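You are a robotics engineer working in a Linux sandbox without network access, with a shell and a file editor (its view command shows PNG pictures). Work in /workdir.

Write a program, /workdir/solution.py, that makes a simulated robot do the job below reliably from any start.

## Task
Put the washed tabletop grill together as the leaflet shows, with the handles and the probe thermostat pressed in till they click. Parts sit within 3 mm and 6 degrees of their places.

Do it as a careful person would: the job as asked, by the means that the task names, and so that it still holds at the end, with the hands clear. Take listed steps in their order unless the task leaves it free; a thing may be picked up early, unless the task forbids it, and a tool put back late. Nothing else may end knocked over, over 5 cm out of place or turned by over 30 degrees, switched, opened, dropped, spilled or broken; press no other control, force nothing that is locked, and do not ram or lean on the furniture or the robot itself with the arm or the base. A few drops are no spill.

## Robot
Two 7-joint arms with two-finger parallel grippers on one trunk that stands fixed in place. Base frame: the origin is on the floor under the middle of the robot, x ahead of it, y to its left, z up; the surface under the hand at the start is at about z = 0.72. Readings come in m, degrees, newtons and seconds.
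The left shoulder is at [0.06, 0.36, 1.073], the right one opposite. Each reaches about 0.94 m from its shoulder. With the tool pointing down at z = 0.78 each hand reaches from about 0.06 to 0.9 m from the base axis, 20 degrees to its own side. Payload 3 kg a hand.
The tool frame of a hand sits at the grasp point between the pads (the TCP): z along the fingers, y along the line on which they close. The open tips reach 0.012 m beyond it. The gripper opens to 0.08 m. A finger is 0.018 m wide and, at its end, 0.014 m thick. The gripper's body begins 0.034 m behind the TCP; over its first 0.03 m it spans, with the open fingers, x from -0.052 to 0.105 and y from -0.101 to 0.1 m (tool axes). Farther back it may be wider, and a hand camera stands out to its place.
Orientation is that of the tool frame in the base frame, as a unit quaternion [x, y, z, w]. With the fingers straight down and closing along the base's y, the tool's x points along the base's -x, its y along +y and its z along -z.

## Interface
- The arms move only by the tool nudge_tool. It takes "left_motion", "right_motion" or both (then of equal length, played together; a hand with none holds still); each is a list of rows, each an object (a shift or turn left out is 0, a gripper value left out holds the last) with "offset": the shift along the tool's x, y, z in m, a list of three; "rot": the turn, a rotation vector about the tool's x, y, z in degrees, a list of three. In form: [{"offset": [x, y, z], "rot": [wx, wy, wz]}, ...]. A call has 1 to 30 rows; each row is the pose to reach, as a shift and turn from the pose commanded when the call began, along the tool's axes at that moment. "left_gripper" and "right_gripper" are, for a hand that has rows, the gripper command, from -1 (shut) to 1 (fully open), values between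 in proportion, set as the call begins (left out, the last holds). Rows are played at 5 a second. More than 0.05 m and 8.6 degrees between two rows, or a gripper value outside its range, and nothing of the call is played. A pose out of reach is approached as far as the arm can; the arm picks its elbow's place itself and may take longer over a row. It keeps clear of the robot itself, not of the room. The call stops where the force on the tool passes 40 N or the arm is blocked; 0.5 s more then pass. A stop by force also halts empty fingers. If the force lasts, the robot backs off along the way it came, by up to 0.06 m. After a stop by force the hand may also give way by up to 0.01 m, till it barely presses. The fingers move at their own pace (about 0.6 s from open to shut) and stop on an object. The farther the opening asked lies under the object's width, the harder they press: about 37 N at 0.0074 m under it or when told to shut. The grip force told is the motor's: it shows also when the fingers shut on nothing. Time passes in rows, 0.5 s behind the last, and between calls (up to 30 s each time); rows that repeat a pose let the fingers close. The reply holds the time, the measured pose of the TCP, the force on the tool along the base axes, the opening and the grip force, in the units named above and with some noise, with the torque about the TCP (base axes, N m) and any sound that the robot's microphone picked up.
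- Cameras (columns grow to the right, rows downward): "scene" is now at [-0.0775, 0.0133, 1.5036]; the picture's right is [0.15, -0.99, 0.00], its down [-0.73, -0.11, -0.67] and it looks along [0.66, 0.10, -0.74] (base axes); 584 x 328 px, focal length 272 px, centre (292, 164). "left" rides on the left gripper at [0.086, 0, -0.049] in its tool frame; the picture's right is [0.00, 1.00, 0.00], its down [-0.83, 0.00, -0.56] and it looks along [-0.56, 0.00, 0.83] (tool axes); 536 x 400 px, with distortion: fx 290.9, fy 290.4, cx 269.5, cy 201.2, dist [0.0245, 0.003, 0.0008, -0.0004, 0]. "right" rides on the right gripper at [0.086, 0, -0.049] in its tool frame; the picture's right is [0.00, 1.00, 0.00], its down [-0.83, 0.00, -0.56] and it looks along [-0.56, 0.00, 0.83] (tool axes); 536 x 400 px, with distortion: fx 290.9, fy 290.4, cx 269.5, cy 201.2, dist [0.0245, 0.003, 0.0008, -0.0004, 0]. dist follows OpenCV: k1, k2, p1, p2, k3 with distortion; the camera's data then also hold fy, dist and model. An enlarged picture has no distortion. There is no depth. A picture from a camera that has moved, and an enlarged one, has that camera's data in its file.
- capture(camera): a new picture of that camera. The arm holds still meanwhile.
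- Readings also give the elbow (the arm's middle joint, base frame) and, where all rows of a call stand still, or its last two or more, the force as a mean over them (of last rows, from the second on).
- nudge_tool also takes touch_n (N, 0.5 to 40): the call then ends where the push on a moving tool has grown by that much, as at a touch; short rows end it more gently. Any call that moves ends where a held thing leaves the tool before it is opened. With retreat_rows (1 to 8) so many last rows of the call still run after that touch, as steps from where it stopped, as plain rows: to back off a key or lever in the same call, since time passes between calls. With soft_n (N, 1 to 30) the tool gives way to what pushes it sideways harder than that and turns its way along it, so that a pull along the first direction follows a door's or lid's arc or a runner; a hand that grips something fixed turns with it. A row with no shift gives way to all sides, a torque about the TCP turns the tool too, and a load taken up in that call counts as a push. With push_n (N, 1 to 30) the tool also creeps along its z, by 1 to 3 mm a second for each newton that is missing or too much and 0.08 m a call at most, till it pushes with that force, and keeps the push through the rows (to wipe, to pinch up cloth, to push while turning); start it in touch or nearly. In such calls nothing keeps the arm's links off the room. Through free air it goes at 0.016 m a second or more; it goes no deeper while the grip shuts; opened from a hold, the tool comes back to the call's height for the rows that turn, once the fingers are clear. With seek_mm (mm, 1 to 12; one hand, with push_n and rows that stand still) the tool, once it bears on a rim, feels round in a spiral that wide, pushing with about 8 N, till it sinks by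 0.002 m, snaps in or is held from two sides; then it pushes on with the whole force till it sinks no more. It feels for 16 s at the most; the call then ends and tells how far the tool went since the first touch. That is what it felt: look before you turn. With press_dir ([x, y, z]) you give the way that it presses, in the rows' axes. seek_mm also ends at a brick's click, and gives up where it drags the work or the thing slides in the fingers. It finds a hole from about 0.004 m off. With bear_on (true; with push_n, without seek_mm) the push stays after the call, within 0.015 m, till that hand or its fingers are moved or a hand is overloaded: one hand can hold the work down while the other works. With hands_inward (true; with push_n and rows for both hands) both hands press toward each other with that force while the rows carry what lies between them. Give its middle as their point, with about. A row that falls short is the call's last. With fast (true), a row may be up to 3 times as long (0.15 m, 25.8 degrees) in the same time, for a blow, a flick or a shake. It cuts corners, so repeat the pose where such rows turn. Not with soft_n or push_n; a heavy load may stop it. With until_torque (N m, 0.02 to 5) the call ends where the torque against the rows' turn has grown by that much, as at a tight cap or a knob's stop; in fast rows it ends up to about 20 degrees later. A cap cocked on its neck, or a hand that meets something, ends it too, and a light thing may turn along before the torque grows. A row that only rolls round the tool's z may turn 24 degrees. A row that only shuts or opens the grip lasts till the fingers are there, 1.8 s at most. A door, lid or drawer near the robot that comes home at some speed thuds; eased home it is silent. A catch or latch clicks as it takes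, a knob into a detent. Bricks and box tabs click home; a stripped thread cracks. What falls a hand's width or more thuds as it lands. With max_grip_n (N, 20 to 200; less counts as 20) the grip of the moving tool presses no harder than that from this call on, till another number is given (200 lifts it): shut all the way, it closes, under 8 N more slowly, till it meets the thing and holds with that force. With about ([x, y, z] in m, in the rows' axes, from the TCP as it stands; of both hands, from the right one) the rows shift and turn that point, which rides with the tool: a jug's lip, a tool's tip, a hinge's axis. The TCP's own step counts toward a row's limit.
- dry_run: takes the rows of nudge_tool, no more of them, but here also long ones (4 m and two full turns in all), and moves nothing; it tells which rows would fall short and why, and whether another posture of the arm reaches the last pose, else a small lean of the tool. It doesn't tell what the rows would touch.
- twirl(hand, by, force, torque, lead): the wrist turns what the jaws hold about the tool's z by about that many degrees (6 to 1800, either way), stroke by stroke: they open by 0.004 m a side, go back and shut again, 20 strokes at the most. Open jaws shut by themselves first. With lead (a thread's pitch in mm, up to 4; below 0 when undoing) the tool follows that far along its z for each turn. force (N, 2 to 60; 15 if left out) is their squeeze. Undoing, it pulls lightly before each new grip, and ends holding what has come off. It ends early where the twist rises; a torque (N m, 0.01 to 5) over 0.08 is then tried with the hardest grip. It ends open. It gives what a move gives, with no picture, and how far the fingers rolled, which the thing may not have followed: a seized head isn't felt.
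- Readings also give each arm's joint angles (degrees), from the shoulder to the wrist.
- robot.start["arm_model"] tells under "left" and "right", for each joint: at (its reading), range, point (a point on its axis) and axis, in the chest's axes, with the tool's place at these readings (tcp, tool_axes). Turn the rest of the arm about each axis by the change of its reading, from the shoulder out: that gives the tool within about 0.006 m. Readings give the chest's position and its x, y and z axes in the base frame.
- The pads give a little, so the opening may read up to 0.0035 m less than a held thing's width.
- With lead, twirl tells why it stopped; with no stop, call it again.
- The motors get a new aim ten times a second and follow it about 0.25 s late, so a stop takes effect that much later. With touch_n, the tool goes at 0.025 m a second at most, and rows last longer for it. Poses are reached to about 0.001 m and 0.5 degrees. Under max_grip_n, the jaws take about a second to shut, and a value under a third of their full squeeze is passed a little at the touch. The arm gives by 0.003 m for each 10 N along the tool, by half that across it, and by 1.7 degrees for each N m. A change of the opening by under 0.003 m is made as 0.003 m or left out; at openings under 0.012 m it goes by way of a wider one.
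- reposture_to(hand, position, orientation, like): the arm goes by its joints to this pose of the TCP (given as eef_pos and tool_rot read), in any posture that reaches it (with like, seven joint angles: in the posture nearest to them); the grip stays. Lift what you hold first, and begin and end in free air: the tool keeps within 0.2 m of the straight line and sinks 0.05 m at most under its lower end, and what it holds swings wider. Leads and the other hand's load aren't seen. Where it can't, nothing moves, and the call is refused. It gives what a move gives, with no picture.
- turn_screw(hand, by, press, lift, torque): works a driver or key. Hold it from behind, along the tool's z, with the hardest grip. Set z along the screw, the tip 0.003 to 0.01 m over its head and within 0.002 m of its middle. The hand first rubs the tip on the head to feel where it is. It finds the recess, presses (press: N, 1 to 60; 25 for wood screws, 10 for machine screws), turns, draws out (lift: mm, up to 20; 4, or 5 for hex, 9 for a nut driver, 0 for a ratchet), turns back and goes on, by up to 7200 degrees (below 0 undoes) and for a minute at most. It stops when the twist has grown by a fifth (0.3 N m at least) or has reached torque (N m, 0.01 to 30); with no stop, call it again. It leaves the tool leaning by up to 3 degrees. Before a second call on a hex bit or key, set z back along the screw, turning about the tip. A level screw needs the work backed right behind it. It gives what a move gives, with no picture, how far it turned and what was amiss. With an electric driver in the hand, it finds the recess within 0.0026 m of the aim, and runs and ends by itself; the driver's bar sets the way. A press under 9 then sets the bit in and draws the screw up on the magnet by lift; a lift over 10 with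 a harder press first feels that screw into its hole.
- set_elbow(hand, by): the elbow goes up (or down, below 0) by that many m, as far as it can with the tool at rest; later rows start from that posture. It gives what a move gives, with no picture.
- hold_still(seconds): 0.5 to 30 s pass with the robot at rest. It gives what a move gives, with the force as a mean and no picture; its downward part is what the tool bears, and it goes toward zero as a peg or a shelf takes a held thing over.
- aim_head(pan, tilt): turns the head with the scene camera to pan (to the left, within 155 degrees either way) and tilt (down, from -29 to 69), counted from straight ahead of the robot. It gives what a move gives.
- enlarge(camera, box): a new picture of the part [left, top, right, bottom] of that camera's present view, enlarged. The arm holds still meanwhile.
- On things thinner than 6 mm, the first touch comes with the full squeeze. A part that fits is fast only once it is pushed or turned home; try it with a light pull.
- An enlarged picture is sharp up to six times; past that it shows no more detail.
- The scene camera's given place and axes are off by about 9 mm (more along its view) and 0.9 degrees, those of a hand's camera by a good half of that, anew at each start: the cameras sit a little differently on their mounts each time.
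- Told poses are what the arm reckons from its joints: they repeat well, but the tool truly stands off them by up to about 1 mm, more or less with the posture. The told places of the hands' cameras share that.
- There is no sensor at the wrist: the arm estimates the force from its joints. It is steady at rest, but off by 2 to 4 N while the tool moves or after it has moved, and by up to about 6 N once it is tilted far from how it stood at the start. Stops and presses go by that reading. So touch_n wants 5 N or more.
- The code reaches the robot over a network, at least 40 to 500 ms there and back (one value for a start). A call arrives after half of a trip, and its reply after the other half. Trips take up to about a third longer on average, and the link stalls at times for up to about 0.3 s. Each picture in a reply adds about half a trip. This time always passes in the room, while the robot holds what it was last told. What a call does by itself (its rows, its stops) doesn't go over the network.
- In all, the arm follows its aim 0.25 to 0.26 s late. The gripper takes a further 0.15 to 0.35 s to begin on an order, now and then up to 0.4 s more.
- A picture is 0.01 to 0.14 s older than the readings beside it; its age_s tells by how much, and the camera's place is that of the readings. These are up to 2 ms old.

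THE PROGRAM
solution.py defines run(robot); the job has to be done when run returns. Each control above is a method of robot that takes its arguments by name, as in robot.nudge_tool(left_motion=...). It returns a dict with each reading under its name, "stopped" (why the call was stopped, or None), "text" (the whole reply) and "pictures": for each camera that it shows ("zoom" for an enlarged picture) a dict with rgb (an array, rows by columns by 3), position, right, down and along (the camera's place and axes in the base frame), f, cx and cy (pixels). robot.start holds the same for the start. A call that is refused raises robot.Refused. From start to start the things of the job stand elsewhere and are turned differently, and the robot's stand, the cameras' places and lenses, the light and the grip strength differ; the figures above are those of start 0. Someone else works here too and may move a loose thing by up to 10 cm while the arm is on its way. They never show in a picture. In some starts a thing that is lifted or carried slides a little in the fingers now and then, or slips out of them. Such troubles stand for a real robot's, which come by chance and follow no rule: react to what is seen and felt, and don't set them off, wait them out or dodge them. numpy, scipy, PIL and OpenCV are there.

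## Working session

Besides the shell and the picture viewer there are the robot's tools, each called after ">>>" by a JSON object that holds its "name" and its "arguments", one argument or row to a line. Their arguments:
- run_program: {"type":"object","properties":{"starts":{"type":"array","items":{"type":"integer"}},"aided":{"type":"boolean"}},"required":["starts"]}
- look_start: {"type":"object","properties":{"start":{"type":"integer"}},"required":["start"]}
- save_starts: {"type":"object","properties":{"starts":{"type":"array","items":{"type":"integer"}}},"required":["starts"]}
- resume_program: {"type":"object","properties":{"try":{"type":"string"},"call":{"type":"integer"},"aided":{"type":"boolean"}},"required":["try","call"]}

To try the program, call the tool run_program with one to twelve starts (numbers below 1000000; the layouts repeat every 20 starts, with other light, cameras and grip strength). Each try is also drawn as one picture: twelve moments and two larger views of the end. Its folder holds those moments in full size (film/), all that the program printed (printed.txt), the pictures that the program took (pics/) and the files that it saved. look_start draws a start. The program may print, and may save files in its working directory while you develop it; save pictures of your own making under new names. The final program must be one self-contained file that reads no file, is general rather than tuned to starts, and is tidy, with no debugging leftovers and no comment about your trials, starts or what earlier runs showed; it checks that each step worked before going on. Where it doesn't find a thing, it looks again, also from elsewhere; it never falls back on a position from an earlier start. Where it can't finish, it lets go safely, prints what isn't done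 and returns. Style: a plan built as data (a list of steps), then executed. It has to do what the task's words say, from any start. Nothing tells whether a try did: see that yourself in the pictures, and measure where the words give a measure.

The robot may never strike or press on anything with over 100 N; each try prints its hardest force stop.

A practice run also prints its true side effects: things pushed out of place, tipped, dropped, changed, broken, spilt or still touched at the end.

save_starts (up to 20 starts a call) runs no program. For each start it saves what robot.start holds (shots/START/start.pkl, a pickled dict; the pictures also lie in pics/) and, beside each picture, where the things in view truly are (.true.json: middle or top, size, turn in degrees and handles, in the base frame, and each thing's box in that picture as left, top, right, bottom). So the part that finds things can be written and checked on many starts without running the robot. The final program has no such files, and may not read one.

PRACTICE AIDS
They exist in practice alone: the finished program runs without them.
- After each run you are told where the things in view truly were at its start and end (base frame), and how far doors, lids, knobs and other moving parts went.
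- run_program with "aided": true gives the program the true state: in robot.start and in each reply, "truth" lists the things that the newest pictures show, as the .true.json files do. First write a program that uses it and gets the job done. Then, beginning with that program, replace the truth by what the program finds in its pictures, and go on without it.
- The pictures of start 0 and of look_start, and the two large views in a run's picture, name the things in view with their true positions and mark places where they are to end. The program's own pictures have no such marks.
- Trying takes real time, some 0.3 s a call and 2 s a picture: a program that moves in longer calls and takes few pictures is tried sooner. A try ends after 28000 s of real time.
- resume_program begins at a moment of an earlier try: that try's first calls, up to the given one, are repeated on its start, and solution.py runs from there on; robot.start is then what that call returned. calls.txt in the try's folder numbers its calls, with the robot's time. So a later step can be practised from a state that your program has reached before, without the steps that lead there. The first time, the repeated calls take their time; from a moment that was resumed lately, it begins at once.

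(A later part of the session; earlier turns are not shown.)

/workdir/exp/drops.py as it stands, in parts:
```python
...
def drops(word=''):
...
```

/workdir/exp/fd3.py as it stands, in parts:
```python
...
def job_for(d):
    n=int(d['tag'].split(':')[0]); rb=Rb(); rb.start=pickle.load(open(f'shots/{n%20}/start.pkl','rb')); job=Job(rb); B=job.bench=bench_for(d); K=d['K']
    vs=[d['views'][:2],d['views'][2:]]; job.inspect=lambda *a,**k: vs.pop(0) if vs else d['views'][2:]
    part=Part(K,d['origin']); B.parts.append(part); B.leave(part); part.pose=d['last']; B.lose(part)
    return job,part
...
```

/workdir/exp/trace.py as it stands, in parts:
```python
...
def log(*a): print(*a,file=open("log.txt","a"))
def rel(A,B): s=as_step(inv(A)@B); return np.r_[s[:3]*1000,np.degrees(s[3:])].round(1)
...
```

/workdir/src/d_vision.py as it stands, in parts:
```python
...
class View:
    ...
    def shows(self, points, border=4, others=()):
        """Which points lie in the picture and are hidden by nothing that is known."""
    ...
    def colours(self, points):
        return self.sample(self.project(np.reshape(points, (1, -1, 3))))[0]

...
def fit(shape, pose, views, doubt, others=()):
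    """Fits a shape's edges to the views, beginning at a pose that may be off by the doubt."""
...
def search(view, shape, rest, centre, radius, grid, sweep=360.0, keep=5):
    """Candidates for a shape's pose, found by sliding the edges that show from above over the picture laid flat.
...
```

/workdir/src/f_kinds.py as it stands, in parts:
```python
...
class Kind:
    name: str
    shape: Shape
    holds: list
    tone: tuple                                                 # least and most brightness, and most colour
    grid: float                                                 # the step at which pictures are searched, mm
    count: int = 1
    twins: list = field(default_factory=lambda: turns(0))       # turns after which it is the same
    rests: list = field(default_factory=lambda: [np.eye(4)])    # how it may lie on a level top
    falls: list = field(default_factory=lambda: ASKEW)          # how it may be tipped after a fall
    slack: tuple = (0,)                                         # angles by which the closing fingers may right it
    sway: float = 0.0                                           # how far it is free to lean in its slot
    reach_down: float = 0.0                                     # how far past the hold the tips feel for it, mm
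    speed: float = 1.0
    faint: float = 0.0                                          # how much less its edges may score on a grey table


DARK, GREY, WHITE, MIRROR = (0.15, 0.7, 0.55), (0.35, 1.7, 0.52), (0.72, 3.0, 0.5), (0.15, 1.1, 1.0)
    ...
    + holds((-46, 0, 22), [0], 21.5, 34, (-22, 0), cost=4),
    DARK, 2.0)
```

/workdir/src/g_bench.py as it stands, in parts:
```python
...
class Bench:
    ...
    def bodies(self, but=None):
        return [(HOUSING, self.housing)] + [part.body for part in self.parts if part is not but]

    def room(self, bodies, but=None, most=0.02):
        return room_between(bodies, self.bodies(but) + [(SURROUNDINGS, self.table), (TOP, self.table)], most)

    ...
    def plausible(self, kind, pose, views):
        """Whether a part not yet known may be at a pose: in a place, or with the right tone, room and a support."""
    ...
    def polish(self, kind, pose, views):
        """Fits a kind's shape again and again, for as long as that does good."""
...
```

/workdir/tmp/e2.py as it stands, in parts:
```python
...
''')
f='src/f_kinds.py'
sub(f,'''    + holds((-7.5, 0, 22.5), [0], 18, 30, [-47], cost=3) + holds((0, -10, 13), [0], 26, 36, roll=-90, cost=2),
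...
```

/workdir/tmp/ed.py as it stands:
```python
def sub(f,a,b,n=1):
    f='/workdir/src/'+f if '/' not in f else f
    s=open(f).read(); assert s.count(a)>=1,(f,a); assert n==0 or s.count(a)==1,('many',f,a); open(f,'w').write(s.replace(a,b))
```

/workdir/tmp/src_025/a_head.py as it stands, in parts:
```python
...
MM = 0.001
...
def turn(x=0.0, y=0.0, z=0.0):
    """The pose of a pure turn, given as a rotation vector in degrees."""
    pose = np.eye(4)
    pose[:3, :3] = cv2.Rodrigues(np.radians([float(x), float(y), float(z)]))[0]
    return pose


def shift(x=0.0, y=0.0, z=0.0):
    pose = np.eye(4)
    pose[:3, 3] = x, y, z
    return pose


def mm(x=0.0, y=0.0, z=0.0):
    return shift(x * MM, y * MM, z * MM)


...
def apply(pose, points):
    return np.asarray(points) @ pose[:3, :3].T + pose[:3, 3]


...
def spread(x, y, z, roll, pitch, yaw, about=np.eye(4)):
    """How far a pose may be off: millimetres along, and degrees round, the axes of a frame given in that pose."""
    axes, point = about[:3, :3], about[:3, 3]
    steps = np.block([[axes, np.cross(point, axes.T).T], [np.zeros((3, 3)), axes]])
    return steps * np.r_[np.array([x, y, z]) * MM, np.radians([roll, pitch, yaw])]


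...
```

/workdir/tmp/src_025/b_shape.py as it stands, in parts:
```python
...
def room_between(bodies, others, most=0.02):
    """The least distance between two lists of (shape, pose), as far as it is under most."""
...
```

```bash
cd /workdir && while pgrep -f fd3.py >/dev/null && [ $SECONDS -lt 560 ]; do sleep 5; done; python3 - <<'E'
import re
A=open('tmp/fd3_old.txt').read().split('\n'); B=open('tmp/fd3_new.txt').read().split('\n')
for a,b in zip(A,B):
    f=lambda s:(re.search(r' e(\d+)',s) or [0,'99'])[1]
    if a.startswith('==') or int(f(a))>4 or int(f(b))>4 or 'inf' in a+b: print(a[:62].ljust(62),'|',b[11:70])
print(len(A),len(B))
E
```

```text
== cup                                                         | 
  0:06 t0   none  13s                                          |  none  35s
  9:06 t0   none  15s                                          |  none  39s
 11:06 t0   none  15s                                          |  none  40s
== chute                                                       | 
  1:00 t81  e1 t78 plan inf   25s                              |  e1 t76 plan inf   24s
 16:00 t0   e5 t18 plan 8 r0  20s                              |  e5 t18 plan 8 r0  21s
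== insulator                                                   | r
  0:02 t90  e1 t91 plan inf   12s                              |  e1 t91 plan inf   13s
  3:01 t90  e1 t87 plan inf   19s                              |  e1 t93 plan inf   20s
  5:02 t0   e78 t0 plan 5 l0  12s                              |  e78 t0 plan 5 l0  13s
  5:11 t24  e67 t0 plan 5 r0  18s                              |  e67 t0 plan 5 r0  19s
  7:02 t0   e138 t1 plan 5 l0  12s                             |  e137 t1 plan 5 l0  14s
  7:11 t0   e117 t0 plan 5 l0  18s                             |  e243 t1 plan 5 l0  20s
  9:11 t90  e136 t1 plan 5 l0  18s                             |  e136 t1 plan 5 l0  24s
 11:02 t0   e23 t2 plan 8 l3  15s                              |  e23 t2 plan 8 l3  20s
 11:11 t90  e164 t0 plan 8 l3  19s                             |  e164 t0 plan 8 l3  24s
 15:11 t0   e117 t1 plan 5 l0  26s                             |  e117 t0 plan 5 l0  24s
 16:02 t90  e80 t2 plan 5 l0  16s                              |  e80 t2 plan 5 l0  18s
 16:11 t0   e95 t2 plan 5 l0  14s                              |  e95 t2 plan 5 l0  16s
== handle                                                      | 
  1:03 t138 none  38s                                          |  none  113s
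  1:04 t61  none  21s                                          |  none  68s
  7:04 t103 e114 t1 plan 4 l0  23s                             |  e114 t1 plan 4 l0  26s
 11:04 t90  e155 t0 plan 8 r0+l0  21s                          |  e155 t0 plan 8 r0+l0  24s
== guard                                                       | 
  0:08 t10  e2 t10 plan inf   1s                               | 
99 81
```

```bash
cd /workdir && ./py exp/drops.py cup "d['tag'] in('0:06','9:06','11:06')" "[0,1,2,3]" 0.11 4 && python3 -c "
import cv2;a=cv2.imread('tmp/a.png');cv2.imwrite('tmp/a.png',cv2.resize(a,None,fx=1.5,fy=1.5))"
```

```text
(no output)
```

View /workdir/tmp/a.png

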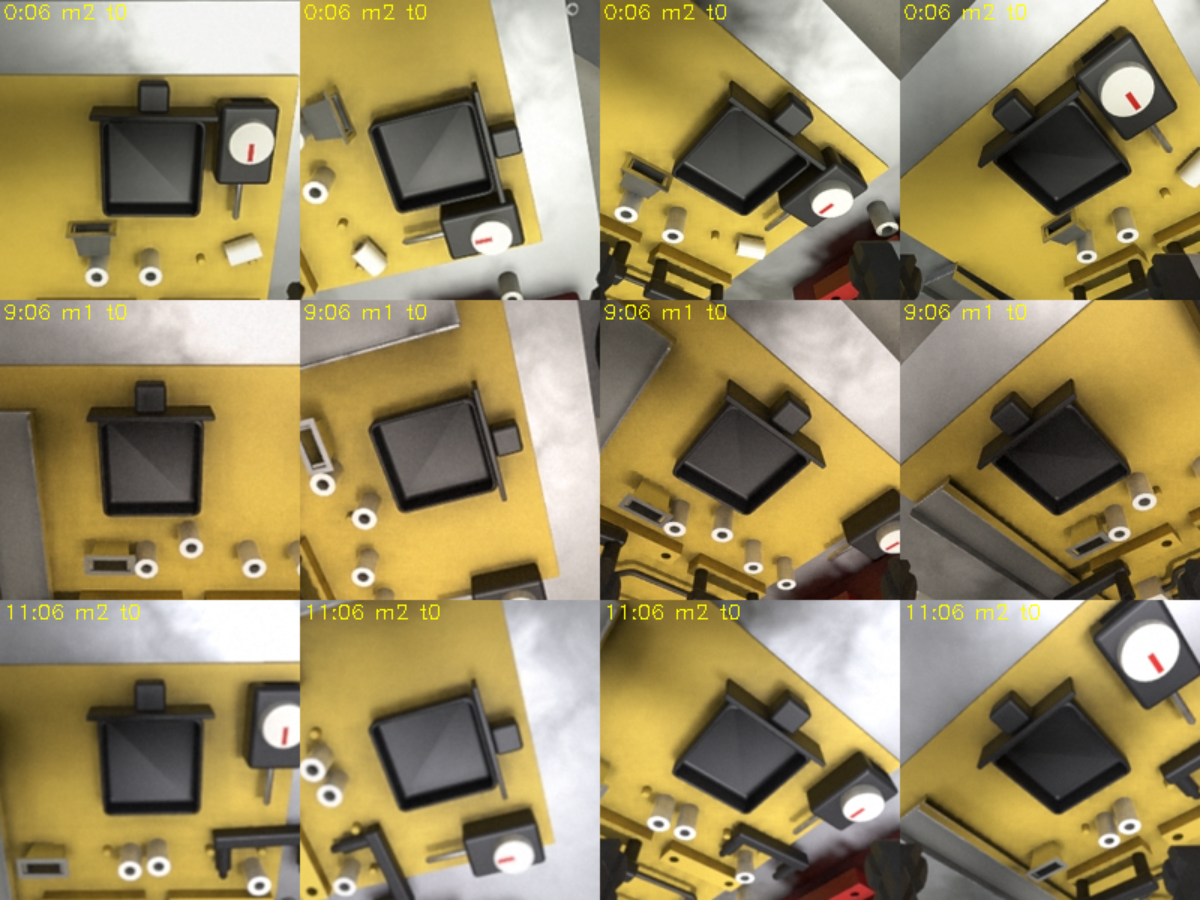

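```bash
cd /workdir && cat exp/fd.py | head -20; cat > tmp/t1.py <<'E'
from exp.fd3 import *
for d in drops('cup'):
    job,part=job_for(d); B=job.bench; K=d['K']; t=d['t']; vs=d['views']
    pose=shift(*t['centre'])@turn(z=t['yaw']+90)@shift(*-K.shape.middle)
    f=fit(K.shape,pose,vs,spread(4,4,3,3,3,3),B.bodies()); f=B.polish(K,f.pose,vs)
    cols=[]
    for v in vs:
        p=apply(f.pose,K.shape.filling); p=p[v.shows(p,others=B.bodies())]; cols+=list(v.colours(p)/v.usual)
    c=np.median(cols,0)
    print(d['tag'],'%.2f'%f.score,rel(B.housing,f.pose),'plaus',B.plausible(K,f.pose,vs),'tone',c.round(2),'room %.1f'%(B.room([(K.shape,mm(z=3)@f.pose)])/MM),[(p.kind.name,round(room_between([(K.shape,f.pose)],[p.body])/MM,1)) for p in B.parts if room_between([(K.shape,f.pose)],[p.body])<0])
E
./py tmp/t1.py
```

```text
# offline finder test on the drop survey
from exp.drops import *
import time
def bench_for(d):
    st=d['state']; B=Bench(st['table']); B.housing=st['housing']; K={k.name:k for k,_ in SEATS}
    B.parts=[Part(K[n],p) for n,p,s,i in st['parts']]; B.holders=[(K[n].shape,p) for n,p in st['holders']]
    return B
def tilt(p): return np.degrees(np.arccos(p[2,2]))
def err(d,pose): return np.linalg.norm(apply(pose,d['K'].shape.middle)-d['t']['centre'])*1000
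def show(d,fs,n=3):
    best=[]
    for f in fs:
        if all(np.linalg.norm(apply(f.pose,d['K'].shape.middle)-apply(g.pose,d['K'].shape.middle))>.008 for g in best): best.append(f)
    return ' | '.join('%.2f a%.2f e%.0f t%.0f'%(f.score,f.all_round,err(d,f.pose),tilt(f.pose)) for f in best[:n])
def base(d):
    B=bench_for(d); t=time.time(); fs=B.candidates(d['K'],d['views'][:2],(4,))
    return '%6s t%-3s %s  %.0fs'%(d['tag'],d['t']['tilt'],show(d,fs),time.time()-t)
if __name__=='__main__':
    for d in drops(sys.argv[1]):
        if d['t'] and eval(sys.argv[2]): print(base(d),flush=True)
0:06 0.58 [ -27.8 -305.5    2.    -0.8   -6.8   -2. ] plaus True tone [0.39 0.36 0.27] room 3.6 []
1:06 0.82 [ -69.2 -336.7    6.9   -0.3    0.2  -81.6] plaus True tone [0.31 0.3  0.25] room 9.8 []
3:06 0.65 [-133.7 -341.9    6.8    1.2   -1.2   85.4] plaus True tone [0.34 0.32 0.26] room 9.2 []
5:06 0.69 [-106.3 -335.3    7.1   -0.     0.4  -39.2] plaus True tone [0.31 0.3  0.26] room 10.4 []
9:06 0.62 [-109.4 -339.6    7.2   -0.1    0.2    0.8] plaus True tone [0.38 0.33 0.24] room 10.5 []
10:06 0.79 [-132.5 -342.3    6.6   -0.1   -0.  -137.9] plaus True tone [0.28 0.27 0.25] room 9.8 []
11:06 0.54 [ -79.  -316.6    5.9   -0.1   -2.9    1.2] plaus True tone [0.38 0.35 0.3 ] room 7.5 []
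13:06 0.69 [-107.2 -310.4    6.1   -0.2   -2.5   -0.8] plaus True tone [0.37 0.34 0.24] room 7.8 []
16:06 0.70 [-127.9 -346.2    7.2    0.6    0.4  144.1] plaus True tone [0.34 0.33 0.28] room 9.9 []
```

```bash
cd /workdir && python3 - <<'E'
import glob,re,collections,numpy as np
R=collections.defaultdict(list);T=collections.defaultdict(list);X=collections.defaultdict(list)
for f in sorted(glob.glob('runs/02[2-6]*/log.txt')):
    L=open(f).read().split('\n'); prev=''
    for l in L:
        m=re.search(r'RECOGNISE (.*?) v .*missing (\d) scores \[([^\]]*)\]',l)
        if m and m[3] and 'array' in l: R[m[1]].append(float(m[3].split(',')[0]))
        m=re.search(r'FIT f\d+_(take|examine)_(\w+) ([\d.]+)/',l)
        if m:
            D=T if m[1]=='take' else X
            if prev==m[1]+m[2]: D[m[2]][-1]=max(D[m[2]][-1],float(m[3]))
            else: D[m[2]].append(float(m[3]))
        prev=m[1]+m[2] if m else ''
for n,D in(('rec',R),('take',T),('exam',X)):
    for k,v in D.items(): print(n,k,len(v),np.percentile(v,[0,5,15,50,85]).round(2))
E
```

```text
rec cooking plate 60 [0.7  0.78 0.84 0.91 0.93]
rec heat reflector 60 [0.56 0.74 0.77 0.8  0.82]
rec sloped splash guard 61 [-0.09  0.15  0.19  0.83  0.88]
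rec probe thermostat 60 [0.91 0.92 0.92 0.93 0.94]
rec heating element 60 [0.85 0.87 0.9  0.92 0.95]
rec carrying handle 60 [-0.01  0.13  0.16  0.88  0.91]
rec grease chute 60 [0.31 0.75 0.81 0.85 0.9 ]
rec insulator 74 [0.59 0.67 0.84 0.92 0.96]
rec grease cup 60 [0.33 0.36 0.43 0.73 0.83]
rec bun warmer 61 [0.18 0.55 0.67 0.84 0.98]
rec long splash guard 60 [0.04 0.14 0.21 0.46 0.76]
take chute 68 [0.21 0.6  0.85 0.91 0.95]
take reflector 63 [0.51 0.8  0.85 0.89 0.92]
take insulator 269 [0.74 0.91 0.96 0.99 0.99]
take element 70 [0.2  0.82 0.85 0.9  0.95]
take plate 62 [0.72 0.82 0.85 0.89 0.91]
take handle 128 [0.61 0.9  0.92 0.95 0.98]
take guard 190 [0.31 0.74 0.86 0.92 0.96]
take warmer 93 [0.5  0.69 0.72 0.9  0.95]
take thermostat 63 [0.19 0.86 0.89 0.93 0.94]
take cup 71 [0.22 0.8  0.86 0.95 0.98]
exam guard 28 [0.56 0.71 0.77 0.84 0.89]
exam cup 36 [0.67 0.71 0.76 0.81 0.89]
exam warmer 39 [0.38 0.55 0.64 0.72 0.87]
exam plate 5 [0.8  0.81 0.84 0.9  0.9 ]
exam chute 2 [0.73 0.73 0.73 0.74 0.74]
exam handle 3 [0.82 0.82 0.82 0.82 0.85]
exam insulator 2 [0.93 0.93 0.93 0.94 0.95]
exam reflector 3 [0.73 0.73 0.74 0.75 0.76]
exam element 3 [0.11 0.11 0.11 0.12 0.16]
```

```bash
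cd /workdir && grep -h "RECOGNISE grease cup" runs/02[56]*/log.txt | sed 's/.*\] missing/missing/' | sort | uniq -c | sort -k5 | head -50 | cut -c1-80; sed -n 83,87p exp/trace.py
```

```text
      1 missing 1 scores [-0.02, -0.06, -0.27] 1s
      1 missing 1 scores [-0.04, -0.06, -0.05] 1s
      1 missing 1 scores [-0.05, -0.09, -0.06] 3s
      1 missing 1 scores [-0.07, -0.08, 0.1] 3s
      1 missing 1 scores [0.02, 0.02, 0.16] 2s
      1 missing 1 scores [0.14, 0.02, 0.0] 3s
      1 missing 1 scores [0.21, 0.28, 0.2] 11s
      1 missing 1 scores [0.21, 0.28, 0.2] 7s
      2 missing 1 scores [0.24, 0.29, 0.22] 2s
      1 missing 1 scores [0.29, 0.66, 0.07] 12s
      1 missing 0 scores [0.33, 0.81, 0.19] 14s
      1 missing 0 scores [0.36, 0.87, 0.43] 19s
      1 missing 0 scores [0.38, 0.88, 0.37] 16s
      1 missing 0 scores [0.43, 0.85, 0.41] 15s
      1 missing 0 scores [0.43, 0.91, 0.4] 17s
      1 missing 0 scores [0.44, 0.89, 0.46] 14s
      1 missing 0 scores [0.46, 0.93, 0.43] 16s
      1 missing 1 scores [0.6, 0.34, 0.3] 13s
      1 missing 0 scores [0.65, 0.4, 0.09] 27s
      1 missing 1 scores [0.65, 0.4, 0.16] 19s
      1 missing 1 scores [0.66, 0.29, 0.29] 14s
      1 missing 1 scores [0.66, 0.29, 0.29] 2s
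      1 missing 1 scores [0.67, 0.26, 0.29] 14s
      1 missing 1 scores [0.67, 0.26, 0.29] 22s
      1 missing 1 scores [0.71, 0.3, 0.3] 16s
      1 missing 0 scores [0.71, 0.3, 0.3] 19s
      1 missing 0 scores [0.72, 0.26, 0.26] 9s
      1 missing 0 scores [0.72, 0.26, 0.28] 19s
      1 missing 1 scores [0.72, 0.26, 0.3] 12s
      1 missing 1 scores [0.72, 0.44, 0.29] 16s
      1 missing 0 scores [0.76, 0.4, 0.3] 15s
      1 missing 0 scores [0.76, 0.41, 0.35] 16s
      1 missing 0 scores [0.77, 0.33, 0.36] 9s
      1 missing 0 scores [0.77, 0.34, 0.37] 18s
      1 missing 0 scores [0.79, 0.36, 0.33] 17s
      1 missing 0 scores [0.79, 0.4, 0.11] 15s
      1 missing 0 scores [0.8, 0.21, 0.21] 16s
      1 missing 0 scores [0.81, 0.38, 0.44] 14s
      1 missing 0 scores [0.82, 0.23, 0.35] 16s
      1 missing 0 scores [0.83, 0.36, 0.34] 14s
      1 missing 0 scores [0.88, 0.45, 0.44] 15s
      1 missing 0 scores [0.91, 0.52, 0.48] 15s
      1 missing 0 scores [0.95, 0.41, 0.45] 8s
def candidates(s,*a):
    out=_cand(s,*a); best=[]
    for f in out:
        if all(np.linalg.norm(apply(f.pose,a[0].shape.middle)-apply(g.pose,a[0].shape.middle))>.008 for g in best): best.append(f)
    G['cand']=[round(float(f.score),2) for f in best[:a[0].count+2]]; return out
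```

```bash
cd /workdir && while pgrep -f fd3.py >/dev/null && [ $SECONDS -lt 500 ]; do sleep 5; done; paste <(sed -n '/== guard/,$p' tmp/fd3_old.txt | cut -c1-48) <(sed -n '/== guard/,$p' tmp/fd3_new.txt | cut -c12-60) | column -t -s$'\t'; pgrep -fa fd3.py
```

```text
(no output)
```

```bash
cd /workdir && python3 - <<'E'
exec(open('/workdir/tmp/ed.py').read())
sub('f_kinds.py','''    DARK, 2.0)''','''    DARK, 2.0, faint=0.08)''')
sub('f_kinds.py','# how much less its edges may score on a grey table','# how much less than others its edges may score')
E
paste <(sed -n '/== guard/,$p' tmp/fd3_old.txt | cut -c1-48) <(sed -n '/== guard/,$p' tmp/fd3_new.txt | cut -c12-60)
```

```text
== guard	
  0:08 t10  e2 t10 plan inf   1s	 e2 t10 plan inf   1s
  0:09 t10  e2 t10 plan 4 l0  0s	 e2 t10 plan 4 l0  0s
  0:10 t10  e2 t11 plan 4 l0  0s	 e2 t11 plan 4 l0  0s
  1:09 t8   e1 t7 plan 5 l0  1s	 e1 t7 plan 5 l0  1s
  3:08 t27  e0 t27 plan inf   43s	 e0 t27 plan inf   44s
  3:10 t56  e1 t54 plan 32 l0s28  16s	
  5:08 t2   e1 t2 plan 6 r5s2  1s	
  5:09 t4   e1 t5 plan 4 r5  1s	
  5:10 t10  e1 t11 plan 4 r0  0s	
  7:08 t16  e1 t16 plan 7 l0s2  21s	
  7:10 t6   e2 t6 plan 4 l0  17s	
  9:08 t13  e2 t13 plan 6 l0s2  22s	
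  9:10 t10  e1 t10 plan 4 l0  0s	
 10:08 t14  e1 t14 plan 5 l10  43s	
 10:10 t10  e2 t10 plan 6 l2s-4  0s	
 11:08 t24  e1 t23 plan 9 l0s8  31s	
 11:10 t114 none  12s	
 13:08 t10  e1 t10 plan inf   1s	
 13:10 t21  e1 t21 plan 5 l0s4  16s	
 15:08 t6   e1 t6 plan 6 l0  46s	
```

```bash
cd /workdir && ps -eo pid,stat,etime,time,rss,pcpu,cmd | grep "fd3" | grep -v grep | cut -c1-150; free -m | head -2; sleep 60; wc -l tmp/fd3_*.txt
```

```text
               total        used        free      shared  buff/cache   available
Mem:            3984         624        2309          13        1346        3360
  90 tmp/fd3_new.txt
 102 tmp/fd3_old.txt
 192 total
```

```bash
cd /workdir && ./mk exp/e13.py && python3 -m pyflakes solution.py | head; grep -n "def log" -A4 exp/trace.py | head -8
```

```text
6:def log(*a): print(*a,file=open("log.txt","a"))
7-def rel(A,B): s=as_step(inv(A)@B); return np.r_[s[:3]*1000,np.degrees(s[3:])].round(1)
8-class Proxy:
9-    def __init__(s,r): s._r=r; s.n=0; s.start=r.start; s.Refused=r.Refused; s.t=0
10-    def __getattr__(s,name):
python3.13: No module named pyflakes
```

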